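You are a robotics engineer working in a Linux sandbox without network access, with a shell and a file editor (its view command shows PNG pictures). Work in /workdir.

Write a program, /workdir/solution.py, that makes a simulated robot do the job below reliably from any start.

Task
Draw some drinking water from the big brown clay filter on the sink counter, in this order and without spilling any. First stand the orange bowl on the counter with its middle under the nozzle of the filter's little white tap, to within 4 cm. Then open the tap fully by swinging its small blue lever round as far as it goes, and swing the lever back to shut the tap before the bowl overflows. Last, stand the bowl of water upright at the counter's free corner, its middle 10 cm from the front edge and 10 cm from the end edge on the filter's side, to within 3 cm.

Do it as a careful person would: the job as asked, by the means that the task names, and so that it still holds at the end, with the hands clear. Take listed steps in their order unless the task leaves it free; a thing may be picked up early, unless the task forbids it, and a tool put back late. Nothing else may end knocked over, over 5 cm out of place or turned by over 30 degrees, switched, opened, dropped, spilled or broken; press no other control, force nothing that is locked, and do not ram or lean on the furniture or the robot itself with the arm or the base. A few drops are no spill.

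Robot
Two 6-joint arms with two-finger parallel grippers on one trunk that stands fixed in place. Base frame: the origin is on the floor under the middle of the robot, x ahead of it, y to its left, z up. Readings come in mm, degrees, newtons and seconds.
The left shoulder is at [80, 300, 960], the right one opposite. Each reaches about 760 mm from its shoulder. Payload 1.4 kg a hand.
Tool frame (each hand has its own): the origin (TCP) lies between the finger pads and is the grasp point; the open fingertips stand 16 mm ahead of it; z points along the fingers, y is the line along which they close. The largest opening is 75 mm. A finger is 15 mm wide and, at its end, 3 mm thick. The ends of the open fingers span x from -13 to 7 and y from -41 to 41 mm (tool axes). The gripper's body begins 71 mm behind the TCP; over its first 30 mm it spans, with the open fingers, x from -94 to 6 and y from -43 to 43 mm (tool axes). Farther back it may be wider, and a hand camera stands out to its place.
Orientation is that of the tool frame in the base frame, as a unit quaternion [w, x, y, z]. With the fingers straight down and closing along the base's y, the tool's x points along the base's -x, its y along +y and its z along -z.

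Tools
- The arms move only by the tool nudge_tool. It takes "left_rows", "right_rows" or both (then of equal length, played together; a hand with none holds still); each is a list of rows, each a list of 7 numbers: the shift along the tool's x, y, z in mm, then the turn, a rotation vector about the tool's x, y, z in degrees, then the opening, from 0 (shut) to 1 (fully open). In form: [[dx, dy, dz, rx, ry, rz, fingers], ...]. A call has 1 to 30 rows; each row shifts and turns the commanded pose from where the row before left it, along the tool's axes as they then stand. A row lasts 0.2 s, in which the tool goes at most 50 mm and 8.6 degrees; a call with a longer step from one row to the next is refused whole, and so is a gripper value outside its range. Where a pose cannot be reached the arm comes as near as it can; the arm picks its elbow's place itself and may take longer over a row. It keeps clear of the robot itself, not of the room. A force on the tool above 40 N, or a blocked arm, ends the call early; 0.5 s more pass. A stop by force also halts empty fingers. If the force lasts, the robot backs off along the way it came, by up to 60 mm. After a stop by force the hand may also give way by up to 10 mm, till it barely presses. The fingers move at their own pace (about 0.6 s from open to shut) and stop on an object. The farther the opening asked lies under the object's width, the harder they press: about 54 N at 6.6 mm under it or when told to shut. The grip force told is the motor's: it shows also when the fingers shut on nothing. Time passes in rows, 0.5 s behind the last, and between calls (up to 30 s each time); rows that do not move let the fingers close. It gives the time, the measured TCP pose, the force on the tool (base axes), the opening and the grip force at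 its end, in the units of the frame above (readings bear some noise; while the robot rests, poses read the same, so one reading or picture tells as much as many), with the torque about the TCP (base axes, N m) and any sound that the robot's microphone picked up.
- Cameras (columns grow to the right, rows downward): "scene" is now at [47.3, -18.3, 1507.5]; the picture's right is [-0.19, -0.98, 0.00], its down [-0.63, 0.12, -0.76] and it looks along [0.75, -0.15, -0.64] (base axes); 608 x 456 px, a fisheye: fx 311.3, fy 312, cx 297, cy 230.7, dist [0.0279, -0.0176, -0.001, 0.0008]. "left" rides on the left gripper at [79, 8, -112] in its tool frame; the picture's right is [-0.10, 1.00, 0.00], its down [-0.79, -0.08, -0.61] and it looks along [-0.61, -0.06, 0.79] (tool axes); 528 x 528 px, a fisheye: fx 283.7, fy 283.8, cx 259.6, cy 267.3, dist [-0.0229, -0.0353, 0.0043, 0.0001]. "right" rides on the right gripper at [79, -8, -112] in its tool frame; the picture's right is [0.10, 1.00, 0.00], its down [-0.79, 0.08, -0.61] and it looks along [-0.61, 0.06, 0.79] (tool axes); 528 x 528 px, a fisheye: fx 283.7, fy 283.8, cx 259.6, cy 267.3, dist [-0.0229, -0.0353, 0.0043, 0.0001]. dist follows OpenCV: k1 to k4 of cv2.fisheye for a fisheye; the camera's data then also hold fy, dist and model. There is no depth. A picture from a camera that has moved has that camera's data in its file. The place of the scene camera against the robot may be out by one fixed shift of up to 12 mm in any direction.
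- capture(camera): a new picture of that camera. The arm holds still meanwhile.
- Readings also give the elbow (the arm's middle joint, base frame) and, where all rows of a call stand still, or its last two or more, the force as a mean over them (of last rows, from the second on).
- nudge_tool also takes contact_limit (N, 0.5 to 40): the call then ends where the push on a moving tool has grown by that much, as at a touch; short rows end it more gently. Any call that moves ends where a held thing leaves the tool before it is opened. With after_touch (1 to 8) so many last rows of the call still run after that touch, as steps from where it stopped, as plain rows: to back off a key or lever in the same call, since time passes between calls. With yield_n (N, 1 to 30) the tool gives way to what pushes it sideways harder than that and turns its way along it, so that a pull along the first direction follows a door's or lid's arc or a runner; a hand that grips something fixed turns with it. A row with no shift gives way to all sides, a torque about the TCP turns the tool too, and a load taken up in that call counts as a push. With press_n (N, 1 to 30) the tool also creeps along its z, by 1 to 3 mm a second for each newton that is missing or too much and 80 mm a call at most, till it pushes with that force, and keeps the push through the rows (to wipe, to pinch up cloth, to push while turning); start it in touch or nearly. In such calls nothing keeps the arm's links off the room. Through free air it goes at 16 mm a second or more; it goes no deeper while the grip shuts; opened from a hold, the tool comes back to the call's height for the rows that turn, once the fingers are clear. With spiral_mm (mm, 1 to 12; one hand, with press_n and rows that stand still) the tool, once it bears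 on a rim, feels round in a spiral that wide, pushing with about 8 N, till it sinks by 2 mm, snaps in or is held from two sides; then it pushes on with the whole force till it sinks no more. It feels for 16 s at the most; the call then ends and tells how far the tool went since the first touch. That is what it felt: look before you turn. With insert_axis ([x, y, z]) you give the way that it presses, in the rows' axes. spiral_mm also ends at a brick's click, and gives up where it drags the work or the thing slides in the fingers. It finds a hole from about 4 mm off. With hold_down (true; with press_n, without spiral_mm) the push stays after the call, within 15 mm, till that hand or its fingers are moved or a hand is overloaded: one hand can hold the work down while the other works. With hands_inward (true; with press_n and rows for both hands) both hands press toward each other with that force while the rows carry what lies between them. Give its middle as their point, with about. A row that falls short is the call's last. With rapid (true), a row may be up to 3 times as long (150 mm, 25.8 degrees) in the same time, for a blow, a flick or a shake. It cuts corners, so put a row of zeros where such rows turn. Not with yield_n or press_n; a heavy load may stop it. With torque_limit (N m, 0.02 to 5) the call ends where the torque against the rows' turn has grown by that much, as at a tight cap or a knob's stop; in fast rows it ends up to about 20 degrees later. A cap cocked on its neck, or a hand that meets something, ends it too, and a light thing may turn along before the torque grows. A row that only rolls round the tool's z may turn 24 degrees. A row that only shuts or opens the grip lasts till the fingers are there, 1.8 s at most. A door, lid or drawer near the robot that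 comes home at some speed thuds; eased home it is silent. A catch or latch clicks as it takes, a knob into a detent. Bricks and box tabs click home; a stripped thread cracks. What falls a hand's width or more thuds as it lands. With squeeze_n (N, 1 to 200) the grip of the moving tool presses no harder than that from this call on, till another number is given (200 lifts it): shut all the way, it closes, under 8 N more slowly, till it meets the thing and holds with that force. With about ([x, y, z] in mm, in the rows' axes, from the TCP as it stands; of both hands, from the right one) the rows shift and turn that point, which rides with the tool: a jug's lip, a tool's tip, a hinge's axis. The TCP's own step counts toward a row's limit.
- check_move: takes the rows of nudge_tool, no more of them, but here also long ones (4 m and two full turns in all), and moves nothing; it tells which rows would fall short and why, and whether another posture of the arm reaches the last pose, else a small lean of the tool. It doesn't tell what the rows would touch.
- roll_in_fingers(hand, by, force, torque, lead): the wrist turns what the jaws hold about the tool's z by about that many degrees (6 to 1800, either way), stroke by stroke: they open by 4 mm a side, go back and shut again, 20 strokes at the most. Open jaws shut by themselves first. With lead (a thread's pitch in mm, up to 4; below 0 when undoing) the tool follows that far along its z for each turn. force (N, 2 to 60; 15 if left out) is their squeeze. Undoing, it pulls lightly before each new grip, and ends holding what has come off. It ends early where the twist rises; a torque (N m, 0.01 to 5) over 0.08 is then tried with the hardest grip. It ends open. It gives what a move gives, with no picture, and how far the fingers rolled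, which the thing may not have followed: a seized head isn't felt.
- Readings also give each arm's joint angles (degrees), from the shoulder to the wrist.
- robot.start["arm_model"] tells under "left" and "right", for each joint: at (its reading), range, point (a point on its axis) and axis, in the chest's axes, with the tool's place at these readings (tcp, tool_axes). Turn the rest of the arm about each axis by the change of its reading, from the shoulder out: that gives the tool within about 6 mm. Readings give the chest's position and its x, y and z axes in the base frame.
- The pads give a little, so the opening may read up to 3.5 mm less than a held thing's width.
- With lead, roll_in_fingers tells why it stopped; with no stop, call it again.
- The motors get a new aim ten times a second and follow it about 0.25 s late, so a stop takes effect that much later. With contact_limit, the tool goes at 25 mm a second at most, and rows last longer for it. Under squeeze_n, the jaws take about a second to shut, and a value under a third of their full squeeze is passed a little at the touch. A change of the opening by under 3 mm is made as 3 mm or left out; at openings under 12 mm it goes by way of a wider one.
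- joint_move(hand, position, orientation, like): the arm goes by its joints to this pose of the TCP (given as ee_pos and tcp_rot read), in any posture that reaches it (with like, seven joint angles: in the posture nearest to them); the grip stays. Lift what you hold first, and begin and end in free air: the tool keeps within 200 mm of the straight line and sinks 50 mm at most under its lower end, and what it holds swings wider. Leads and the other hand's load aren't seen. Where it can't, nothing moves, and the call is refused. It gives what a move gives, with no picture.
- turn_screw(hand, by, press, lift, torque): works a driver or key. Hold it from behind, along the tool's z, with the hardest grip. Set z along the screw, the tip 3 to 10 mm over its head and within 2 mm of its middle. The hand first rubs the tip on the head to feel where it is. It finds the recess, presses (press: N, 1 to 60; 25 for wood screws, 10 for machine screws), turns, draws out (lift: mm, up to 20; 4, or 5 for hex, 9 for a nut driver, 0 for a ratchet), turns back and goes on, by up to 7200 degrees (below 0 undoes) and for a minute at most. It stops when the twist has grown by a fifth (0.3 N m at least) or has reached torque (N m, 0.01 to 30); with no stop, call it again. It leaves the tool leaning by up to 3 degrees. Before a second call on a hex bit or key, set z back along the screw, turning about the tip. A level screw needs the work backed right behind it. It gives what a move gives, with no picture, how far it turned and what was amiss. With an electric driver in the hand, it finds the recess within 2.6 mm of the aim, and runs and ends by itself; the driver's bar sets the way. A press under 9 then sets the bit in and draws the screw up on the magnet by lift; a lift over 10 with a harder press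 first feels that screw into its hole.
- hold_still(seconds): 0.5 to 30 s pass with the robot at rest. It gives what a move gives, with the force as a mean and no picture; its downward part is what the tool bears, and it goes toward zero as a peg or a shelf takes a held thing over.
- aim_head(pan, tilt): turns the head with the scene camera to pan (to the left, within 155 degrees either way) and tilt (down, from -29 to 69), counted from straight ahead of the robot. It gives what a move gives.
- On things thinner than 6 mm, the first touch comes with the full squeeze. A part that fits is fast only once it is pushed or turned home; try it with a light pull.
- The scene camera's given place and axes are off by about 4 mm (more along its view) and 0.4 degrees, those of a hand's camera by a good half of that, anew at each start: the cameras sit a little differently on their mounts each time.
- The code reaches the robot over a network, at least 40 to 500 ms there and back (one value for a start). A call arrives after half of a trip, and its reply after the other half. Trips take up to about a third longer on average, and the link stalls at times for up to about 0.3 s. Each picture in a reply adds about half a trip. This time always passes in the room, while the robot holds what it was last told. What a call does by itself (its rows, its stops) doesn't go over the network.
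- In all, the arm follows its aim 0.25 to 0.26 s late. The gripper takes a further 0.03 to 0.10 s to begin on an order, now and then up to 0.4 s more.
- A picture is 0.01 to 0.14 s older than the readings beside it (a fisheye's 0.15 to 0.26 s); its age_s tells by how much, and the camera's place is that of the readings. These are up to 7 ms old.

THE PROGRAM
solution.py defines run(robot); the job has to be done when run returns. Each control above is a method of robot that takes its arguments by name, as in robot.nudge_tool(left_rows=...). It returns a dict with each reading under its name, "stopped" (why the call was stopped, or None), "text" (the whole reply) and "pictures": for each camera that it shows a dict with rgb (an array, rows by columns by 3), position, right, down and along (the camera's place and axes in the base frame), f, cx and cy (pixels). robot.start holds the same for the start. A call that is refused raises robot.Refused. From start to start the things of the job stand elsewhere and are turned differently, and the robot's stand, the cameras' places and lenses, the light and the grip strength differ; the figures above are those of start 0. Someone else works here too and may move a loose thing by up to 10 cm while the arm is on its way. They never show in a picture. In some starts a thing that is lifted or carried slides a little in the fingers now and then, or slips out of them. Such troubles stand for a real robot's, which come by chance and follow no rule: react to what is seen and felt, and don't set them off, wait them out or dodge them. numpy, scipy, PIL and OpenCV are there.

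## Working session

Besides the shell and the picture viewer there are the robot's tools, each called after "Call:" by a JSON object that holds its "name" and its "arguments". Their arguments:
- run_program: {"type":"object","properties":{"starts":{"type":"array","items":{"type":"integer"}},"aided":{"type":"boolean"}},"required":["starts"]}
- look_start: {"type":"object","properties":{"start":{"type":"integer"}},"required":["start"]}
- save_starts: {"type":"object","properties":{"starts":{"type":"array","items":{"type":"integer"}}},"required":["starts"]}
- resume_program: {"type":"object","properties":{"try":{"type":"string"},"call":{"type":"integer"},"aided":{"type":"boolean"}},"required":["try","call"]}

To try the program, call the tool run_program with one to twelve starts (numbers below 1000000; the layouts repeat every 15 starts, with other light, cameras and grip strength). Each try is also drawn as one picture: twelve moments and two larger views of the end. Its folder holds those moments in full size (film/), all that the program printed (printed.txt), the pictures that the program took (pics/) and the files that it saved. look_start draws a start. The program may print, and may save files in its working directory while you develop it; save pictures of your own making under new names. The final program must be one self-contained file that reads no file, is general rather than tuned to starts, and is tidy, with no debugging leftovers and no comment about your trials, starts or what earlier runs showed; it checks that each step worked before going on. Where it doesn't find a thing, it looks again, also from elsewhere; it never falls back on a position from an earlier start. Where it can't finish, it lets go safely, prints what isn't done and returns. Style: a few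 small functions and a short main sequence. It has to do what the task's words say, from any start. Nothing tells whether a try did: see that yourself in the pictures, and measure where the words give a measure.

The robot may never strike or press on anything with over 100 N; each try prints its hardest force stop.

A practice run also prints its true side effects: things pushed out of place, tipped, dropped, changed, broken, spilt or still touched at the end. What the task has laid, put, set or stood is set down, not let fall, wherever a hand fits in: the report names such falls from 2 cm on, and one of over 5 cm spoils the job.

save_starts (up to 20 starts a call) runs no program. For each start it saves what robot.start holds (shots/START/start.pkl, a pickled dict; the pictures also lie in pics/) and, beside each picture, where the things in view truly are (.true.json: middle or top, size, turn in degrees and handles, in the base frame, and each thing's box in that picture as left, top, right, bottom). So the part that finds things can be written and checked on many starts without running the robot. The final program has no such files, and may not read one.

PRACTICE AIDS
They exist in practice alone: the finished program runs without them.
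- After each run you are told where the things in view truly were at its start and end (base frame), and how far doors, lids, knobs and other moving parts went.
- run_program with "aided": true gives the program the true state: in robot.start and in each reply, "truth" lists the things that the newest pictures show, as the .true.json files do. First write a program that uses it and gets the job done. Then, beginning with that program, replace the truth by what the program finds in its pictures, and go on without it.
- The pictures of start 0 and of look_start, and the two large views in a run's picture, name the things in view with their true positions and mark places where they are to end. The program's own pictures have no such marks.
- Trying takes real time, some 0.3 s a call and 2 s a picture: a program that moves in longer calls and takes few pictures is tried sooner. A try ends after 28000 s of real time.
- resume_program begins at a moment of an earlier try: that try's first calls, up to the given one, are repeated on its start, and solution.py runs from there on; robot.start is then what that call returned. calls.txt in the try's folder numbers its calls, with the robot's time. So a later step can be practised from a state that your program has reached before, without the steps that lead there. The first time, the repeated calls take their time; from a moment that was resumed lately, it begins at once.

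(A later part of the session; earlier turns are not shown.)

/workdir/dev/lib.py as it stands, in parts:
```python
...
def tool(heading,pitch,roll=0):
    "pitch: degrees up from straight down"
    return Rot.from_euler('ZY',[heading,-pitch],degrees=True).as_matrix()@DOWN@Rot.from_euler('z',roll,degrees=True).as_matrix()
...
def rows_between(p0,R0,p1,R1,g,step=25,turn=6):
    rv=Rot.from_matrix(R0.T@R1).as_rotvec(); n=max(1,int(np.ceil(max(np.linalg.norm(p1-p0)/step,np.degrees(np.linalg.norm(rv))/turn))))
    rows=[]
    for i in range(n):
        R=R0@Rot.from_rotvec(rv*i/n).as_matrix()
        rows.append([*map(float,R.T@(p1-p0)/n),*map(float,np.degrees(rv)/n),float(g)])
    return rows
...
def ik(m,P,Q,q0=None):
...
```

Call:
{"name": "run_program", "arguments": {"starts": [2], "aided": true}}

```text
start 2: the program ran to its end; ended at 19 s after 15 calls; force stops 0; side effects: none; picture: runs/003_start2/film.png
truly, at the start (base frame, mm): bowl middle [513.0, 159.0, 898.0], turned 173.0 degrees; sink counter near end top [502.0, 78.0, 870.0], turned -45.0 degrees; clay filter tap middle [544.0, 0.0, 1026.0], turned to 0.0 degrees (shut 0.0, open 80.0); clay water filter middle [661.0, -116.0, 995.0], turned -135.0 degrees
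truly, at the end (base frame, mm): bowl middle [513.0, 159.0, 898.0], turned 173.0 degrees; sink counter near end top [502.0, 78.0, 870.0], turned -45.0 degrees; clay filter tap middle [544.0, 0.0, 1026.0], turned to 0.0 degrees (shut 0.0, open 80.0); clay water filter middle [661.0, -116.0, 995.0], turned -135.0 degrees; clay filter top chamber middle [679.0, -134.0, 1220.0], turned -135.0 degrees; clay filter lid middle [679.0, -134.0, 1344.0], turned -45.0 degrees; sink window lever middle [890.0, -122.0, 1224.0], turned to -0.0 degrees (shut 0.0, open 60.0); sink cloth middle [813.0, 21.0, 1364.0], its own corners [[756.0, 57.0, 1287.0], [839.0, -10.0, 1286.0], [853.0, -15.0, 1287.0], [784.0, 66.0, 1284.0]], 16% lying open
truly, parts that move: clay filter tap turns from 0 (shut) to 80 (open) degrees: 0 at the start, 0 to 0 on the way, 0 at the end; sink window lever turns from 0 (shut) to 60 (open) degrees: -0 at the start, -0 to -0 on the way, -0 at the end
0.3, 26.7, 0.0, 93.4, 60.0, 90.4, -0.2] t 1.8 None []
t: 1.8
left_ee_pos: [396.5, 299.6, 885.0]
left_tcp_rot: [0.0, 0.004, 1.0, 0.003]
left_ft_force: [0.1, 0.6, 0.5]
left_mean force: [-0.21, -0.09, 0.23]
left_wrist_torque: [0.01, 0.02, -0.01]
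left_opening: 75.1
left_finger_force: 0.1
left_joint angles: [0.3, 26.7, 0.0, 93.4, 60.0, 90.4, -0.2]
left_elbow: [198.0, 298.9, 1196.1]
right_ee_pos: [396.9, -302.9, 884.4]
right_tcp_rot: [0.0, 0.001, 1.0, -0.003]
right_ft_force: [0.7, -0.1, 0.7]
right_mean force: [-0.1, 0.04, -0.04]
right_wrist_torque: [0.03, 0.05, -0.02]
right_opening: 75.1
right_finger_force: 0.1
right_joint angles: [-0.3, 26.8, 0.0, 93.3, 59.9, 90.4, -0.2]
right_elbow: [199.0, -300.9, 1195.9]
left joints allow a turn about the tool's z of: [120.0, -120.0]
chest position: [-0.2, -0.0, 960.0]
chest axes: [[1.0, 0.0, 0.0], [0.0, 1.0, 0.0], [0.0, 0.0, 1.0]]
head pan, tilt: [35.6, 38.4]
go [ 396.5  299.7 1055. ] err [ -3.   -0.6 -44. ] [-0.  -0.1 -0. ] F [-5.3, 0.0, -3.9] q [0.4, 24.7, 0.0, 67.4, 87.8, 90.4, -0.2] t 3.7 None []
t: 5.3
left_ee_pos: [393.6, 298.9, 1011.0]
left_tcp_rot: [0.002, 0.004, 1.0, 0.003]
left_ft_force: [-2.4, 0.1, -1.2]
left_wrist_torque: [0.01, -0.06, 0.02]
left_opening: 75.1
left_finger_force: 0.1
left_joint angles: [0.4, 24.6, 0.0, 67.4, 87.8, 90.4, -0.1]
left_elbow: [189.8, 299.1, 1200.0]
right_ee_pos: [396.9, -302.9, 884.4]
right_tcp_rot: [0.0, 0.001, 1.0, -0.003]
right_ft_force: [-0.7, 0.1, -0.4]
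right_wrist_torque: [0.01, -0.03, 0.03]
right_opening: 75.1
right_finger_force: 0.1
right_joint angles: [-0.3, 26.8, 0.0, 93.3, 59.9, 90.4, -0.2]
right_elbow: [199.0, -300.9, 1195.9]
chest position: [-0.2, -0.0, 960.0]
chest axes: [[1.0, 0.0, 0.0], [0.0, 1.0, 0.0], [0.0, 0.0, 1.0]]
head pan, tilt: [4.9, 48.0] []
go [ 494.4   49.6 1105.7] err [  0.6   0.9 -40.8] [-0.1 -0.4  0.7] F [-7.3, 3.0, -3.5] q [26.4, 17.8, 0.0, 76.4, 36.9, 76.3, -11.9] t 8.4 None []
go [ 518.8   25.2 1076.8] err [ -3.4   1.7 -45.5] [ 0.3  0.4 -0.4] F [-6.1, 4.6, -2.0] q [27.7, 24.7, 0.0, 73.9, 33.2, 76.6, -11.5] t 10.0 None []
go [ 509.6   34.4 1051.8] err [  1.2  -3.7 -49.7] [0.7 0.3 0.3] F [4.6, -3.7, -0.5] q [25.6, 13.8, 0.0, 114.8, -22.0, 71.6, -5.7] t 12.0 None []
go [ 494.3    0.5 1070. ] err [ -3.    1.4 -42.5] [ 0.  -0.4 -0.2] F [-5.4, 6.9, -3.1] q [41.7, 18.3, 0.0, 90.4, 15.0, 117.2, 16.8] t 14.6 None []
go [ 533.3   47.  1070. ] err [ -2.5   0.2 -42. ] [ 0.2 -0.4  0.2] F [-9.6, 1.5, -3.5] q [18.0, 27.8, 0.0, 74.5, 30.5, 47.3, -32.7] t 17.9 None []
```

```bash
cd /workdir/runs/003_start2; ls . pics film; head -8 printed.txt; cat calls.txt | cut -c1-200
```

```text
.:
calls.txt
film
film.png
pics
printed.txt
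solution.py

film:
00_0s.png
01_0s.png
02_5s.png
03_5s.png
04_12s.png
05_12s.png
06_18s.png
07_18s.png
08_18s.png
09_18s.png
10_19s.png
11_19s.png

pics:
000_left.json
000_left.png
000_right.json
000_right.png
000_scene.json
000_scene.png
007_left.json
007_left.png
009_left.json
009_left.png
012_left.json
012_left.png
014_left.json
014_left.png
017_left.json
017_left.png
018_scene.json
018_scene.png
/workdir/runs/003_start2 True
go [396.5 299.7 885. ] err [ 0.  -0.2  0. ] [0. 0. 0.] F [-1.0, -0.6, 0.1] q [0.3, 26.7, 0.0, 93.4, 60.0, 90.4, -0.2] t 0.9 None []
go [396.5 299.7 885. ] err [ 0.  -0.1  0. ] [0. 0. 0.] F [0.1, 0.6, 0.5] q [0.3, 26.7, 0.0, 93.4, 60.0, 90.4, -0.2] t 1.8 None []
t: 1.8
left_ee_pos: [396.5, 299.6, 885.0]
left_tcp_rot: [0.0, 0.004, 1.0, 0.003]
left_ft_force: [0.1, 0.6, 0.5]
left_mean force: [-0.21, -0.09, 0.23]
1 0.9 s nudge_tool
2 1.8 s nudge_tool
3 3.7 s nudge_tool
4 5.3 s aim_head
5 8.4 s nudge_tool
6 8.7 s capture
7 10.0 s nudge_tool
8 10.2 s capture
9 12.0 s nudge_tool
10 12.2 s capture
11 14.6 s nudge_tool
12 14.8 s capture
13 17.9 s nudge_tool
14 18.1 s capture
15 18.4 s capture
```

View /workdir/runs/003_start2/film.png

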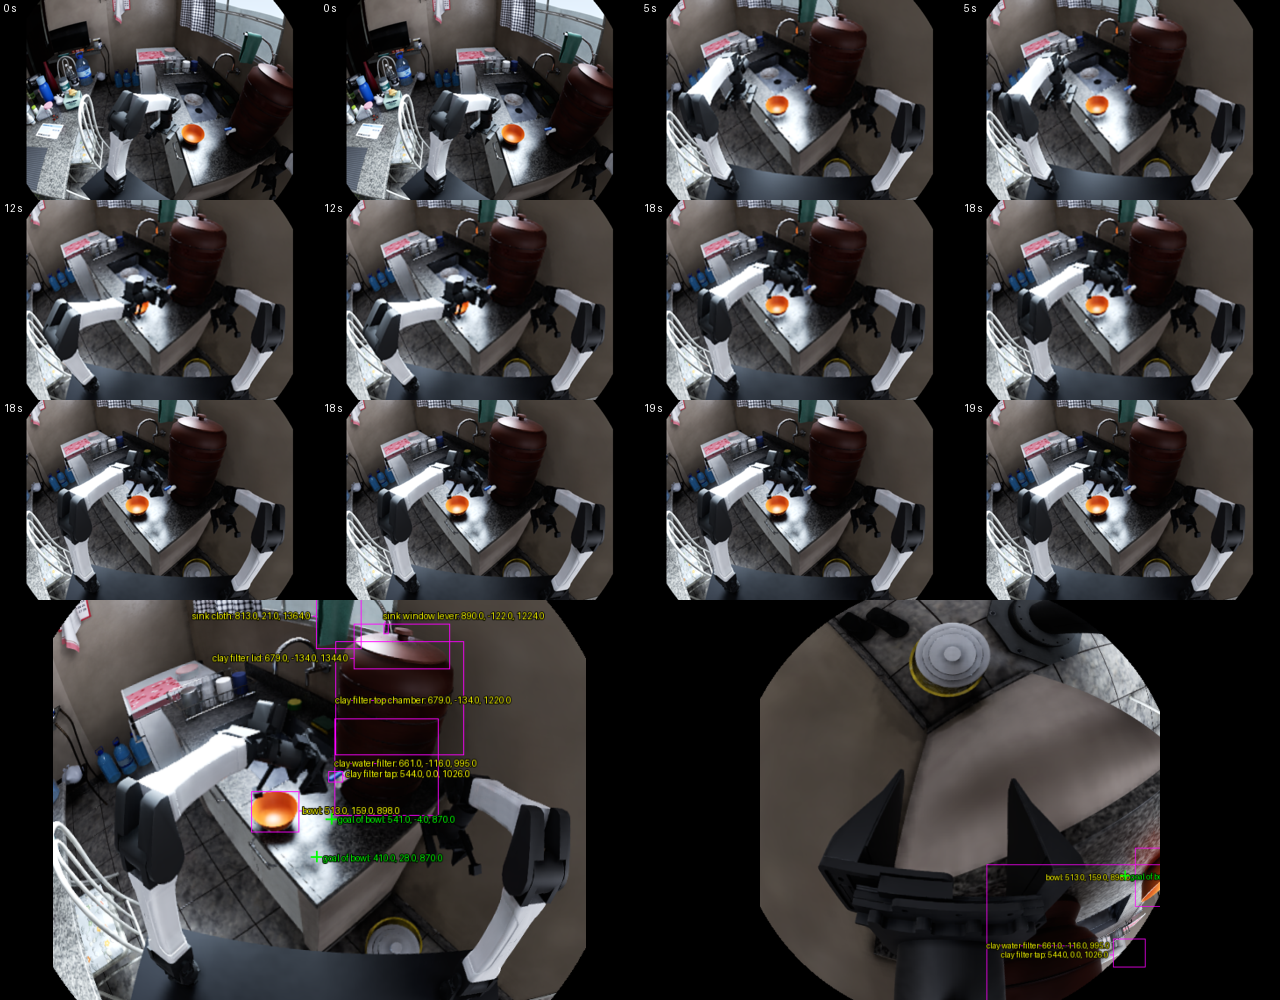

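```bash
cd /workdir; cat > dev/mont.py <<'E'
import sys
from PIL import Image, ImageDraw
def mont(files,out,cols=3,scale=1.0,crop=None):
    ims=[Image.open(f).convert('RGB') for f in files]
    if crop: ims=[i.crop(crop) for i in ims]
    ims=[i.resize((int(i.width*scale),int(i.height*scale)),Image.BICUBIC) for i in ims]
    w=max(i.width for i in ims);h=max(i.height for i in ims)
    W=Image.new('RGB',(w*min(cols,len(ims)),h*((len(ims)+cols-1)//cols)))
    for j,(i,f) in enumerate(zip(ims,files)):
        ImageDraw.Draw(i).text((3,3),'/'.join(f.split('/')[-3::2]),fill=(255,255,0))
        W.paste(i,(w*(j%cols),h*(j//cols)))
    W.save(out)
if __name__=='__main__':
    a=sys.argv[1:]; crop=None
    if a[0].startswith('crop='): crop=tuple(map(int,a.pop(0)[5:].split(',')))
    mont(a[2:],'/tmp/m.png',int(a[0]),float(a[1]),crop)
E
python3 dev/mont.py 3 1 runs/003_start2/pics/0{07,09,12,14,17}_left.png runs/003_start2/pics/018_scene.png
```

```text
(no output)
```

View /tmp/m.png

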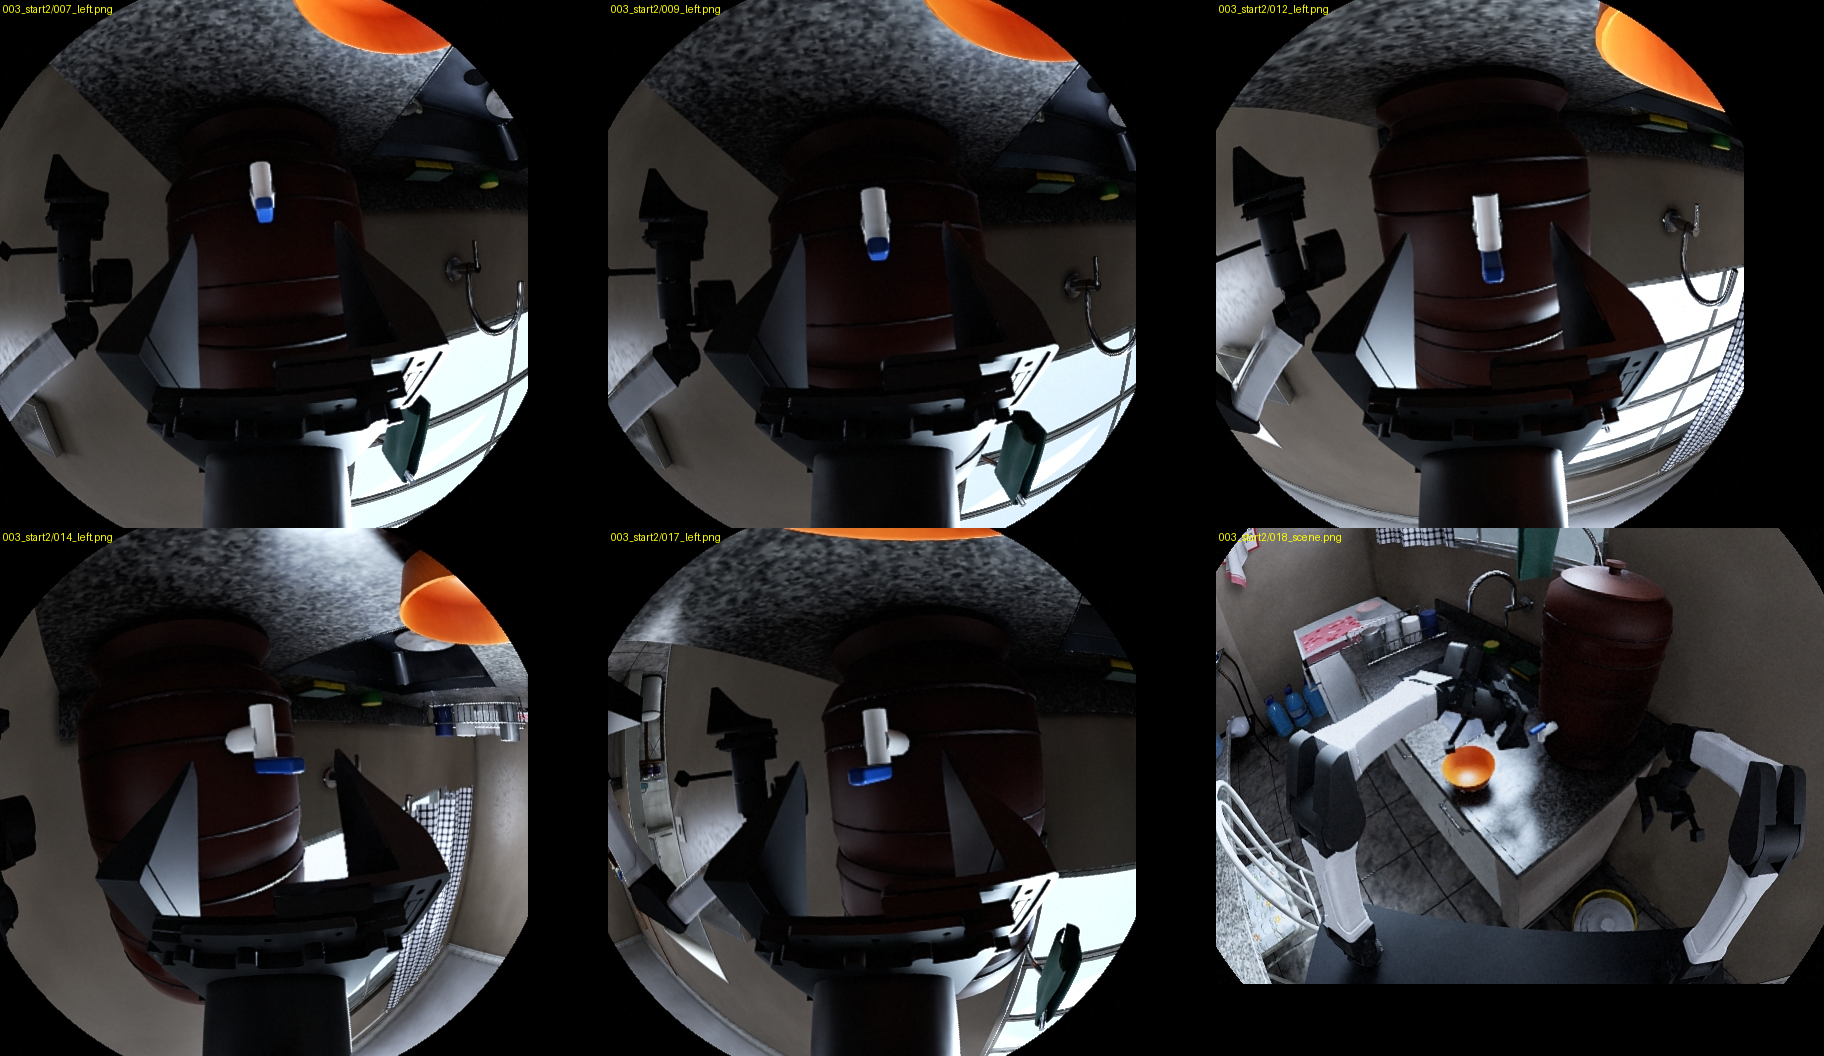

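```bash
cd /workdir; python3 dev/mont.py crop=205,145,325,295 5 3 runs/003_start2/pics/0{07,09,12,14,17}_left.png; python3 - <<'E'
from PIL import Image, ImageEnhance
import numpy as np
a=Image.open('/tmp/m.png')
b=Image.open('/workdir/runs/003_start2/pics/018_scene.png').crop((200,150,400,300)).resize((800,600),Image.BICUBIC)
c=Image.open('/workdir/shots/1/pics/000_scene.png').crop((260,100,420,220)).resize((800,600),Image.BICUBIC)
W=Image.new('RGB',(1800,1050));W.paste(a,(0,0));W.paste(b,(0,450));W.paste(c,(800,450));W.save('/tmp/m.png')
E
```

```text
(no output)
```

View /tmp/m.png

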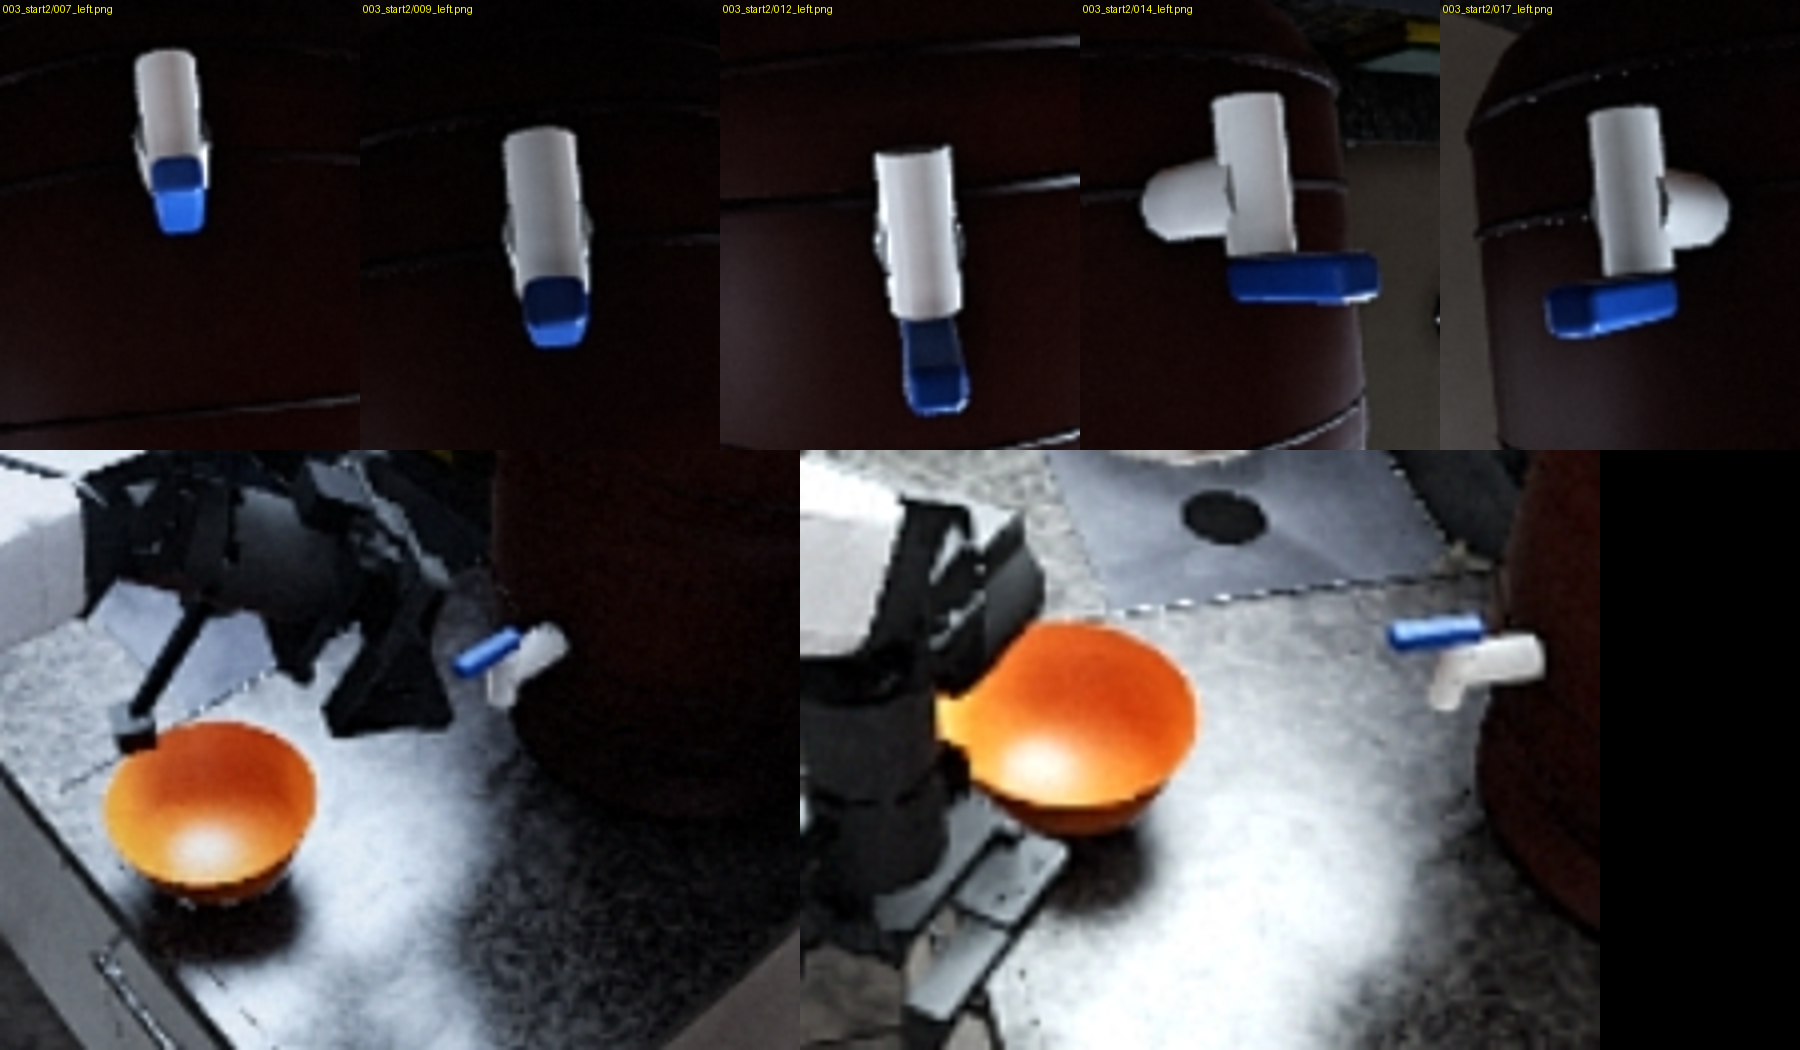

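```bash
cd /workdir; cat > dev/reach.py <<'E'
import sys; sys.path.insert(0,'/workdir/dev')
from lib import *
def load(i):
    s=pickle.load(open(f'/workdir/shots/{i}/start.pkl','rb')); th={}
    for c in ['scene','left','right']:
        for t in json.load(open(f'/workdir/shots/{i}/pics/000_{c}.true.json'))['things']: th[t['name']]=t
    return s,th
def dirv(a): return np.array([np.cos(np.radians(a)),np.sin(np.radians(a)),0])
if __name__=='__main__':
  for i in [0,1,2,4,6,8,9,11,14]:
    s,T=load(i); piv=np.array(T['clay filter tap']['pivot']); yaw=T['sink counter near end']['yaw']
    for hand in ['left','right']:
        m=s['arm_model'][hand]; out=[]
        for pt in [45,60,75]:
            for h in [20,40]:
                R=tool(yaw+h,pt); P=piv-dirv(yaw+h)*18-dirv(yaw+h+90)*28
                q,e=ik(m,P,R); out.append(f'p{pt}h{h}: '+(f'el{q[3]:.0f} w{q[4]:.0f},{q[5]-90:.0f},{q[6]:.0f}' if e<1 else f'X{e:.0f}'))
        print(i,hand,' | '.join(out))
E
python3 dev/reach.py
```

```text
0 left p45h20: X39 | p45h40: X56 | p60h20: el14 w43,12,7 | p60h40: X22 | p75h20: el66 w-3,14,4 | p75h40: el42 w11,38,12
0 right p45h20: X12 | p45h40: el34 w57,20,21 | p60h20: el53 w41,46,36 | p60h40: el73 w20,26,17 | p75h20: el79 w5,55,23 | p75h40: el94 w-11,31,9
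1 left p45h20: el79 w35,-3,-3 | p45h40: el73 w39,14,15 | p60h20: el102 w8,-4,-2 | p60h40: el97 w11,19,12 | p75h20: el120 w-20,-4,-1 | p75h40: el115 w-18,23,7
1 right p45h20: X65 | p45h40: X38 | p60h20: X45 | p60h40: X8 | p75h20: X21 | p75h40: el57 w13,54,22
2 left p45h20: el49 w47,8,8 | p45h40: X1 | p60h20: el81 w14,11,7 | p60h40: el67 w25,32,21 | p75h20: el101 w-16,13,4 | p75h40: el89 w-8,38,12
2 right p45h20: X6 | p45h40: el50 w54,27,31 | p60h20: el52 w53,53,50 | p60h40: el79 w23,36,25 | p75h20: el77 w19,66,36 | p75h40: el99 w-9,43,15
4 left p45h20: X23 | p45h40: X35 | p60h20: el50 w25,2,1 | p60h40: el26 w39,23,15 | p75h20: el78 w-9,3,1 | p75h40: el67 w-2,28,8
4 right p45h20: X60 | p45h40: X41 | p60h20: X33 | p60h40: X6 | p75h20: X6 | p75h40: el60 w4,39,13
6 left p45h20: X33 | p45h40: X43 | p60h20: el37 w31,-2,-1 | p60h40: X5 | p75h20: el71 w-6,-3,-1 | p75h40: el62 w-1,23,6
6 right p45h20: X89 | p45h40: X70 | p60h20: X62 | p60h40: X36 | p75h20: X35 | p75h40: X5
8 left p45h20: el69 w39,3,3 | p45h40: el57 w47,20,21 | p60h20: el94 w10,4,3 | p60h40: el85 w16,26,17 | p75h20: el112 w-19,5,1 | p75h40: el104 w-14,32,9
8 right p45h20: X34 | p45h40: X9 | p60h20: X13 | p60h40: el57 w35,41,30 | p75h20: el44 w43,70,46 | p75h40: el82 w-0,50,18
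9 left p45h20: X67 | p45h40: X86 | p60h20: X30 | p60h40: X54 | p75h20: el33 w12,20,5 | p75h40: X24
9 right p45h20: el36 w62,30,35 | p45h40: el53 w47,15,15 | p60h20: el71 w29,40,29 | p60h40: el83 w15,19,12 | p75h20: el92 w-4,48,18 | p75h40: el102 w-15,23,7
11 left p45h20: X64 | p45h40: X92 | p60h20: X32 | p60h40: X68 | p75h20: X2 | p75h40: X42
11 right p45h20: X71 | p45h40: X78 | p60h20: X34 | p60h40: X41 | p75h20: el24 w15,11,3 | p75h40: X6
14 left p45h20: X7 | p45h40: X16 | p60h20: el65 w19,-4,-2 | p60h40: el56 w24,18,11 | p75h20: el89 w-13,-5,-1 | p75h40: el82 w-9,21,6
14 right p45h20: X86 | p45h40: X65 | p60h20: X61 | p60h40: X33 | p75h20: X35 | p75h40: X2
```

Call:
{"name": "save_starts", "arguments": {"starts": [15,16,17,24,26,41,56,1001,5003,77777]}}

```text
shots/15: start.pkl, pics/000_scene.true.json, pics/000_right.true.json, pics/000_left.true.json
shots/16: start.pkl, pics/000_scene.true.json, pics/000_right.true.json, pics/000_left.true.json
shots/17: start.pkl, pics/000_scene.true.json, pics/000_right.true.json, pics/000_left.true.json
shots/24: start.pkl, pics/000_scene.true.json, pics/000_right.true.json, pics/000_left.true.json
shots/26: start.pkl, pics/000_scene.true.json, pics/000_right.true.json, pics/000_left.true.json
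shots/41: start.pkl, pics/000_scene.true.json, pics/000_right.true.json, pics/000_left.true.json
shots/56: start.pkl, pics/000_scene.true.json, pics/000_right.true.json, pics/000_left.true.json
shots/1001: start.pkl, pics/000_scene.true.json, pics/000_right.true.json, pics/000_left.true.json
shots/5003: start.pkl, pics/000_scene.true.json, pics/000_right.true.json, pics/000_left.true.json
shots/77777: start.pkl, pics/000_scene.true.json, pics/000_right.true.json, pics/000_left.true.json
```

```bash
cd /workdir; cat > /tmp/r2.py <<'E'
import sys; sys.path.insert(0,'/workdir/dev')
from reach import *
for i in [15,16,17,24,26,41,56,1001,5003,77777]:
    s,T=load(i); print(i,i%15,T['bowl']['centre'],T['bowl']['yaw'],T['clay filter tap']['pivot'],T['sink counter near end']['yaw'],s['head pan, tilt'],s['left_ee_pos'],s['pictures']['left']['f'],s['pictures']['scene']['position'])
for i in [0,1,6,9,11]:
    s,T=load(i); piv=np.array(T['clay filter tap']['pivot']); yaw=T['sink counter near end']['yaw']
    for hand in ['left','right']:
        m=s['arm_model'][hand]
        for pt in [75,85,95]:
            out=[]
            for h in [10,20,30,40,50]:
                R=tool(yaw+h,pt); P=piv-dirv(yaw+h)*25-dirv(yaw+h+90)*28
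                q,e=ik(m,P,R); out.append(f'h{h}: '+(f'el{q[3]:.0f} w{q[4]:.0f},{q[5]-90:.0f},{q[6]:.0f}' if e<1 else f'X{e:.0f}'))
            print(i,hand,pt,' | '.join(out))
E
python3 /tmp/r2.py
```

```text
15 0 [574.0, 25.0, 898.0] -68.0 [625.0, -81.0, 1025.0] -45.0 [-9.3, 45.8] [398.6, 301.0, 888.1] 283.7 [  42.7  -14.5 1498.4]
16 1 [504.0, 299.0, 898.0] -87.0 [554.0, 132.0, 1025.0] -45.0 [-1.8, 65.8] [306.8, 301.6, 885.1] 283.7 [  19.2   -2.  1471.1]
17 2 [513.0, 159.0, 898.0] 173.0 [554.0, -10.0, 1025.0] -45.0 [-16.9, 41.8] [397.0, 299.0, 884.9] 283.7 [  43.5  -27.2 1504.8]
24 9 [607.0, 52.0, 898.0] -162.0 [625.0, -151.0, 1025.0] -45.0 [-6.8, 67.9] [399.7, 301.5, 885.1] 283.7 [  15.5   -7.3 1468.7]
26 11 [564.0, 171.0, 898.0] 14.0 [699.0, 85.0, 1025.0] 0.0 [-21.2, 53.7] [394.1, 300.3, 890.0] 283.7 [  29.7  -29.4 1486.5]
41 11 [564.0, 171.0, 898.0] 14.0 [699.0, 85.0, 1025.0] 0.0 [-19.8, 65.9] [394.5, 300.5, 891.1] 283.7 [  15.1  -21.9 1470.9]
56 11 [564.0, 171.0, 898.0] 14.0 [699.0, 85.0, 1025.0] 0.0 [5.3, 51.8] [394.4, 298.5, 891.9] 283.7 [  37.1    7.7 1489.3]
1001 11 [564.0, 171.0, 898.0] 14.0 [699.0, 85.0, 1025.0] 0.0 [41.4, 64.0] [394.1, 297.7, 891.3] 283.7 [   4.7   44.8 1473.1]
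5003 8 [459.0, 192.0, 898.0] 3.0 [554.0, 61.0, 1025.0] -45.0 [-11.2, 43.7] [302.3, 302.2, 890.3] 283.7 [  44.2  -17.8 1501.7]
77777 2 [513.0, 159.0, 898.0] 173.0 [554.0, -10.0, 1025.0] -45.0 [35.7, 68.8] [397.1, 299.7, 884.9] 283.7 [   3.3   35.4 1467.9]
0 left 75 h10: el73 w-7,2,0 | h20: el69 w-5,15,4 | h30: el61 w0,27,8 | h40: el46 w10,39,12 | h50: X4
0 left 85 h10: el84 w-27,2,0 | h20: el81 w-25,15,1 | h30: el74 w-22,29,3 | h40: el63 w-16,41,4 | h50: el46 w-6,53,7
0 left 95 h10: el91 w-46,2,-0 | h20: el88 w-45,16,-1 | h30: el81 w-42,29,-3 | h40: el71 w-39,42,-4 | h50: el57 w-34,53,-7
0 right 75 h10: el63 w25,66,37 | h20: el80 w5,56,23 | h30: el90 w-6,44,15 | h40: el96 w-12,32,10 | h50: el99 w-15,18,5
0 right 85 h10: el80 w-12,72,15 | h20: el92 w-24,60,9 | h30: el100 w-30,47,5 | h40: el105 w-33,34,3 | h50: el108 w-35,20,2
0 right 95 h10: el88 w-59,73,-16 | h20: el98 w-55,61,-9 | h30: el106 w-55,48,-6 | h40: el111 w-55,34,-3 | h50: el114 w-56,20,-2
1 left 75 h10: el121 w-19,-19,-5 | h20: el121 w-20,-5,-1 | h30: el120 w-20,10,3 | h40: el116 w-18,24,7 | h50: el110 w-14,37,12
1 left 85 h10: el130 w-40,-20,-2 | h20: el130 w-41,-5,-0 | h30: el129 w-40,11,1 | h40: el125 w-39,25,2 | h50: el120 w-37,39,4
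1 left 95 h10: el136 w-62,-21,2 | h20: el136 w-62,-5,0 | h30: el135 w-62,11,-1 | h40: el131 w-61,26,-2 | h50: el126 w-61,40,-4
1 right 75 h10: X48 | h20: X22 | h30: el29 w39,65,35 | h40: el59 w13,55,22 | h50: el71 w1,43,15
1 right 85 h10: X24 | h20: X2 | h30: el59 w-4,70,14 | h40: el73 w-17,59,8 | h50: el83 w-24,46,5
1 right 95 h10: X22 | h20: el43 w-59,81,-35 | h30: el68 w-48,71,-15 | h40: el81 w-47,59,-8 | h50: el90 w-48,47,-5
6 left 75 h10: el74 w-7,-16,-4 | h20: el74 w-7,-3,-1 | h30: el71 w-6,10,3 | h40: el65 w-2,23,6 | h50: el53 w5,35,11
6 left 85 h10: el85 w-27,-17,-1 | h20: el86 w-28,-3,-0 | h30: el83 w-26,11,1 | h40: el77 w-24,24,2 | h50: el68 w-19,37,4
6 left 95 h10: el92 w-47,-17,2 | h20: el92 w-46,-3,0 | h30: el90 w-45,11,-1 | h40: el84 w-44,25,-2 | h50: el76 w-41,37,-4
6 right 75 h10: X54 | h20: X34 | h30: X16 | h40: X1 | h50: el40 w10,28,8
6 right 85 h10: X38 | h20: X17 | h30: el25 w5,55,7 | h40: el49 w-9,43,5 | h50: el59 w-15,30,3
6 right 95 h10: X32 | h20: X8 | h30: el44 w-28,56,-7 | h40: el59 w-34,43,-5 | h50: el68 w-36,30,-3
9 left 75 h10: el50 w3,7,2 | h20: el40 w9,20,6 | h30: X4 | h40: X20 | h50: X40
9 left 85 h10: el66 w-19,8,1 | h20: el59 w-16,21,2 | h30: el46 w-9,34,3 | h40: X3 | h50: X24
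9 left 95 h10: el74 w-38,8,-1 | h20: el68 w-36,21,-2 | h30: el57 w-32,34,-3 | h40: el38 w-24,46,-5 | h50: X14
9 right 75 h10: el83 w9,60,28 | h20: el93 w-4,49,18 | h30: el100 w-12,37,12 | h40: el104 w-16,23,7 | h50: el106 w-18,10,3
9 right 85 h10: el95 w-23,65,11 | h20: el103 w-30,53,7 | h30: el109 w-34,39,4 | h40: el113 w-37,25,2 | h50: el115 w-37,10,1
9 right 95 h10: el101 w-59,66,-11 | h20: el109 w-57,53,-7 | h30: el115 w-57,40,-4 | h40: el119 w-58,25,-2 | h50: el121 w-58,11,-1
11 left 75 h10: el52 w7,38,12 | h20: el21 w26,49,18 | h30: X20 | h40: X41 | h50: X64
11 left 85 h10: el67 w-18,41,4 | h20: el52 w-9,53,7 | h30: X2 | h40: X25 | h50: X48
11 left 95 h10: el75 w-41,41,-4 | h20: el61 w-36,53,-7 | h30: el39 w-29,64,-10 | h40: X16 | h50: X43
11 right 75 h10: el27 w16,24,7 | h20: el35 w10,11,3 | h30: el32 w11,-1,-0 | h40: X2 | h50: X13
11 right 85 h10: el52 w-12,25,2 | h20: el56 w-15,12,1 | h30: el55 w-14,-1,-0 | h40: el49 w-11,-15,-1 | h50: el34 w-4,-27,-3
11 right 95 h10: el62 w-33,25,-2 | h20: el66 w-35,12,-1 | h30: el65 w-34,-1,0 | h40: el60 w-32,-15,1 | h50: el49 w-27,-28,3
```

```bash
cd /workdir; cat > dev/arm.py <<'E'
def dirv(a): return np.array([np.cos(np.radians(a)),np.sin(np.radians(a)),0])
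class Arm:
    def __init__(s,robot,h='left'):
        s.r=robot; s.h=h; s.last=robot.start; s.g=1; s.n=0
    def pose(s): return pose(s.last,s.h)
    def play(s,rows,**kw):
        for i in range(0,len(rows),30):
            s.last=s.r.nudge_tool(**{s.h+'_rows':rows[i:i+30]},**kw)
            if s.last['stopped']: print('STOP',s.last['stopped']); break
    def go(s,p,R,g=None,step=25,turn=6,tol=None,quiet=False,**kw):
        if g is not None: s.g=g
        p=np.array(p,float)
        for k in range(4):
            s.play(rows_between(*s.pose(),p,R,s.g,step,turn),**kw)
            q,Q=s.pose()
            if not quiet: print('go',p,'err',q-p,np.degrees(Rot.from_matrix(Q@R.T).as_rotvec()),'F',s.last[s.h+'_ft_force'],'t',s.last['t'])
            if tol is None or np.linalg.norm(q-p)<tol or s.last['stopped']: break
        return s.last
    def snap(s,cam='left',tag=''):
        r=s.r.capture(camera=cam); s.n+=1
        pickle.dump({'reply':dict(r),'last':dict(s.last),'tag':tag,'cam':cam},open(f'snap{s.n:02d}.pkl','wb'))
        return r
E
cat > dev/e2.py <<'E'
def run(robot):
    T={t['name']:t for t in robot.start['truth']}
    piv=np.array(T['clay filter tap']['pivot']); yaw=T['sink counter near end']['yaw']; bowl=np.array(T['bowl']['centre'])
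    a=Arm(robot)
    p,R=a.pose()
    a.go(p+[0,0,100],R)
    a.go([380,300,1060],tool(0,45))
    robot.aim_head(pan=5,tilt=48); a.snap('scene')
    hd=np.degrees(np.arctan2(bowl[1]-300,bowl[0]-60))
    for pt,dz,back in [(25,130,0),(45,130,0),(45,90,40),(45,20,90)]:
        a.go(bowl+[0,0,dz]-dirv(hd)*back,tool(hd,pt)); a.snap(tag='bowl')
    a.go(bowl+[0,0,150]-dirv(hd)*90,tool(hd,45))
    R=tool(yaw+20,88)
    a.go(piv-R[:,2]*120+[0,0,50],R); a.snap(tag='tap')
    for back,side,dz in [(80,0,30),(70,-30,25),(70,30,25)]:
        a.go(piv-R[:,2]*back+R[:,1]*side+[0,0,dz],R,tol=1.5); a.snap(tag='tap')
    for g in (0.5,0): a.go(*a.pose(),g=g); r=a.snap(tag='fingers')
    print(r['text']); print(r.keys())
    a.snap('scene')
    c=robot.check_move(left_rows=[[0,0,100,0,0,0,1],[0,0,300,0,0,0,1]]); print(c)
E
cat dev/lib.py dev/arm.py dev/e2.py > solution.py
```

```text
(no output)
```

Call:
{"name": "run_program", "arguments": {"starts": [11,9], "aided": true}}

```text
start 11: the program ran to its end; ended at 30 s after 29 calls; force stops 0; side effects: none; picture: runs/005_start11/film.png
truly, at the start (base frame, mm): bowl middle [564.0, 171.0, 898.0], turned 14.0 degrees; sink counter near end top [600.0, 110.0, 870.0], turned 0.0 degrees; clay filter tap middle [685.0, 85.0, 1026.0], turned to 0.0 degrees (shut 0.0, open 80.0); used coffee cup middle [752.0, 388.0, 760.0], turned 70.0 degrees
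truly, at the end (base frame, mm): bowl middle [564.0, 171.0, 898.0], turned 14.0 degrees; sink counter near end top [600.0, 110.0, 870.0], turned 0.0 degrees; clay filter tap middle [685.0, 85.0, 1026.0], turned to 0.0 degrees (shut 0.0, open 80.0); clay water filter middle [849.0, 85.0, 995.0], turned -90.0 degrees; clay filter top chamber middle [875.0, 85.0, 1220.0], turned -90.0 degrees; clay filter lid middle [875.0, 85.0, 1344.0], turned 0.0 degrees; sink cloth middle [860.0, 290.0, 1364.0], its own corners [[794.0, 275.0, 1287.0], [900.0, 286.0, 1286.0], [914.0, 293.0, 1287.0], [808.0, 301.0, 1284.0]], 16% lying open; used coffee cup middle [752.0, 388.0, 760.0], turned 70.0 degrees
truly, parts that move: clay filter tap turns from 0 (shut) to 80 (open) degrees: 0 at the start, 0 to 0 on the way, 0 at the end
9.9] [-0.1 -0.4 -0.1] F [-6.9, 5.7, -2.3] t 19.1
go [ 623.9   57.7 1057.8] err [-1.  -0.8  0.8] [-0.1 -0.4  0.5] F [-7.4, 4.8, -0.5] t 20.8
go [ 643.5   32.9 1052.4] err [0.4 2.7 1.7] [-0.2 -0.4  0.2] F [-9.3, 6.8, -1.3] t 22.2
go [ 643.5   32.9 1052.4] err [0.5 0.  0.5] [ 0.1  0.2 -0.1] F [-5.1, 4.8, -2.0] t 23.2
go [ 623.    89.3 1052.4] err [ 2.8 -5.5 -8.6] [ 0.3  0.4 -0.1] F [6.9, -4.3, 1.9] t 24.9
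go [ 623.    89.3 1052.4] err [ 0.1 -0.6 -0.7] [-0.   0.2  0. ] F [3.1, -2.8, -1.1] t 25.8
go [ 623.1   88.7 1051.7] err [-0.9  0.8 -0.6] [ 0.3 -0.  -0.3] F [4.2, -2.7, -0.1] t 27.5
go [ 622.2   89.5 1051.1] err [0.1 0.2 0. ] [-0.1 -0.1  0.1] F [2.3, -0.9, -0.1] t 29.0
taken
dict_keys(['stopped', 'text', 'taken', 'truth', 'pictures'])
{'stopped': None, 'text': 'left hand would fall short: row 2 (row 2: the arm is stretched; short by 247.0 mm and 0.0 degrees; no clear posture reaches the last pose from here)', 'left hand would fall short': 'row 2 (row 2: the arm is stretched; short by 247.0 mm and 0.0 degrees; no clear posture reaches the last pose from here)', 'truth': [{'name': 'bowl', 'centre': [564.0, 171.0, 898.0], 'size': [130.0, 124.0, 56.0], 'yaw': 14.0, 'tilt': 0, 'foot_top_z': [870.0, 926.0]}, {'name': 'sink counter near end', 'top': [600.0, 110.0, 870.0], 'size': [190.0, 320.0], 'yaw': 0.0}, {'name': 'clay filter tap', 'centre': [685.0, 85.0, 1026.0], 'handles': [[677.0, 85.0, 1026.0]], 'moves': 'turns', 'axis': [0.0, 0.0, 1.0], 'pivot': [699.0, 85.0, 1025.0], 'now': 0.0, 'shut_open': [0.0, 80.0]}, {'name': 'clay water filter', 'centre': [849.0, 85.0, 995.0], 'size': [274.0, 325.0, 250.0], 'yaw': -90.0, 'tilt': 0, 'foot_top_z': [870.0, 1120.0]}, {'name': 'clay filter top chamber', 'centre': [875.0, 85.0, 1220.0], 'size': [276.0, 276.0, 200.0], 'yaw': -90.0, 'tilt': 0, 'foot_top_z': [1120.0, 1320.0]}, {'name': 'clay filter lid', 'centre': [875.0, 85.0, 1344.0], 'size': [212.0, 212.0, 48.0], 'yaw': 0.0, 'tilt': 0, 'foot_top_z': [1320.0, 1368.0]}, {'name': 'sink cloth', 'centre': [860.0, 290.0, 1364.0], 'corners': [[808.0, 303.0, 1305.0], [794.0, 275.0, 1287.0], [918.0, 276.0, 1434.0], [920.0, 303.0, 1410.0]], 'top_z': 1448.0, 'own_corners': [[794.0, 275.0, 1287.0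], [900.0, 286.0, 1286.0], [914.0, 293.0, 1287.0], [808.0, 301.0, 1284.0]], 'lies_open': 0.16}, {'name': 'used coffee cup', 'centre': [752.0, 388.0, 760.0], 'size': [97.0, 58.0, 55.0], 'yaw': 70.0, 'tilt': 0, 'foot_top_z': [732.0, 787.0], 'handles': [[767.0, 426.0, 763.0]]}], 'pictures': {}}

start 9: the program ran to its end; ended at 26 s after 34 calls; force stops 0; side effects: none; picture: runs/005_start9/film.png
truly, at the start (base frame, mm): bowl middle [607.0, 52.0, 898.0], turned -162.0 degrees; sink counter near end top [573.0, -64.0, 870.0], turned -45.0 degrees; clay filter tap middle [615.0, -141.0, 1026.0], turned to 0.0 degrees (shut 0.0, open 80.0); clay water filter middle [732.0, -258.0, 995.0], turned -135.0 degrees
truly, at the end (base frame, mm): bowl middle [590.0, 44.0, 898.0], turned -176.0 degrees; sink counter near end top [573.0, -64.0, 870.0], turned -45.0 degrees; clay filter tap middle [615.0, -141.0, 1026.0], turned to 0.0 degrees (shut 0.0, open 80.0); clay water filter middle [732.0, -258.0, 995.0], turned -135.0 degrees; clay filter top chamber middle [750.0, -276.0, 1220.0], turned -135.0 degrees; clay filter lid middle [750.0, -276.0, 1344.0], turned -45.0 degrees
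truly, parts that move: clay filter tap turns from 0 (shut) to 80 (open) degrees: 0 at the start, 0 to 0 on the way, 0 at the end
16.3 -100.3 1079.2] err [-1.5  0.2  7.3] [-0.4  0.1 -0.3] F [-1.1, 2.6, 0.7] t 15.3
go [ 552.5 -117.2 1057.8] err [-1.9 -0.3 -1.3] [0.1 0.1 0.3] F [-7.2, 7.7, -1.0] t 16.5
go [ 552.5 -117.2 1057.8] err [0.5 0.7 0.5] [ 0.1 -0.1 -0.1] F [-6.9, 4.8, -1.2] t 17.3
go [ 548.9 -148.6 1052.4] err [2.2 2.6 2.7] [-0.3 -0.3 -0.1] F [-7.4, 9.1, -1.2] t 18.3
go [ 548.9 -148.6 1052.4] err [ 1.   0.1 -1.3] [-0.  -0.1 -0.1] F [0.7, 0.3, 1.2] t 19.1
go [ 548.9 -148.6 1052.4] err [ 0.6 -0.4 -1.3] [-0.  -0.1 -0.1] F [-1.1, 3.4, 0.2] t 19.9
go [ 548.9 -148.6 1052.4] err [-0.2 -0.9 -1.3] [0.3 0.2 0.2] F [-4.0, 4.9, -0.9] t 20.6
go [ 574.3  -94.2 1052.4] err [  2.3  -3.3 -10.4] [1.  1.1 0.1] F [6.3, -6.1, -0.9] t 21.8
go [ 574.3  -94.2 1052.4] err [ 0.   1.3 -2.2] [0.1 0.1 0. ] F [2.6, -3.1, -1.1] t 22.6
go [ 574.3  -94.2 1052.4] err [-0.7  0.4 -2.4] [ 0.1  0.  -0.1] F [1.1, 0.5, -1.7] t 23.4
go [ 574.3  -94.2 1052.4] err [-0.5 -0.4  0.1] [-0.  -0.1 -0.1] F [-2.0, 2.1, -3.0] t 24.1
go [ 573.8  -94.6 1052.5] err [0.3 0.3 0.5] [-0.1 -0.1 -0.1] F [0.0, 0.0, -2.4] t 25.1
go [ 574.1  -94.3 1053. ] err [-0.4 -0.4  0.2] [ 0.  -0.   0.2] F [-0.2, 0.9, -1.8] t 26.2
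taken
dict_keys(['stopped', 'text', 'taken', 'truth', 'pictures'])
{'stopped': None, 'text': 'left hand would fall short: row 2 (row 2: the arm is stretched; short by 297.0 mm and 0.0 degrees; no clear posture reaches the last pose from here)', 'left hand would fall short': 'row 2 (row 2: the arm is stretched; short by 297.0 mm and 0.0 degrees; no clear posture reaches the last pose from here)', 'truth': [{'name': 'bowl', 'centre': [590.0, 44.0, 898.0], 'size': [130.0, 124.0, 56.0], 'yaw': -176.0, 'tilt': 0, 'foot_top_z': [870.0, 926.0]}, {'name': 'sink counter near end', 'top': [573.0, -64.0, 870.0], 'size': [190.0, 320.0], 'yaw': -45.0}, {'name': 'clay filter tap', 'centre': [615.0, -141.0, 1026.0], 'handles': [[610.0, -136.0, 1026.0]], 'moves': 'turns', 'axis': [0.0, 0.0, 1.0], 'pivot': [625.0, -151.0, 1025.0], 'now': 0.0, 'shut_open': [0.0, 80.0]}, {'name': 'clay water filter', 'centre': [732.0, -258.0, 995.0], 'size': [274.0, 325.0, 250.0], 'yaw': -135.0, 'tilt': 0, 'foot_top_z': [870.0, 1120.0]}, {'name': 'clay filter top chamber', 'centre': [750.0, -276.0, 1220.0], 'size': [276.0, 276.0, 200.0], 'yaw': -135.0, 'tilt': 0, 'foot_top_z': [1120.0, 1320.0]}, {'name': 'clay filter lid', 'centre': [750.0, -276.0, 1344.0], 'size': [212.0, 212.0, 48.0], 'yaw': -45.0, 'tilt': 0, 'foot_top_z': [1320.0, 1368.0]}], 'pictures': {}}
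```

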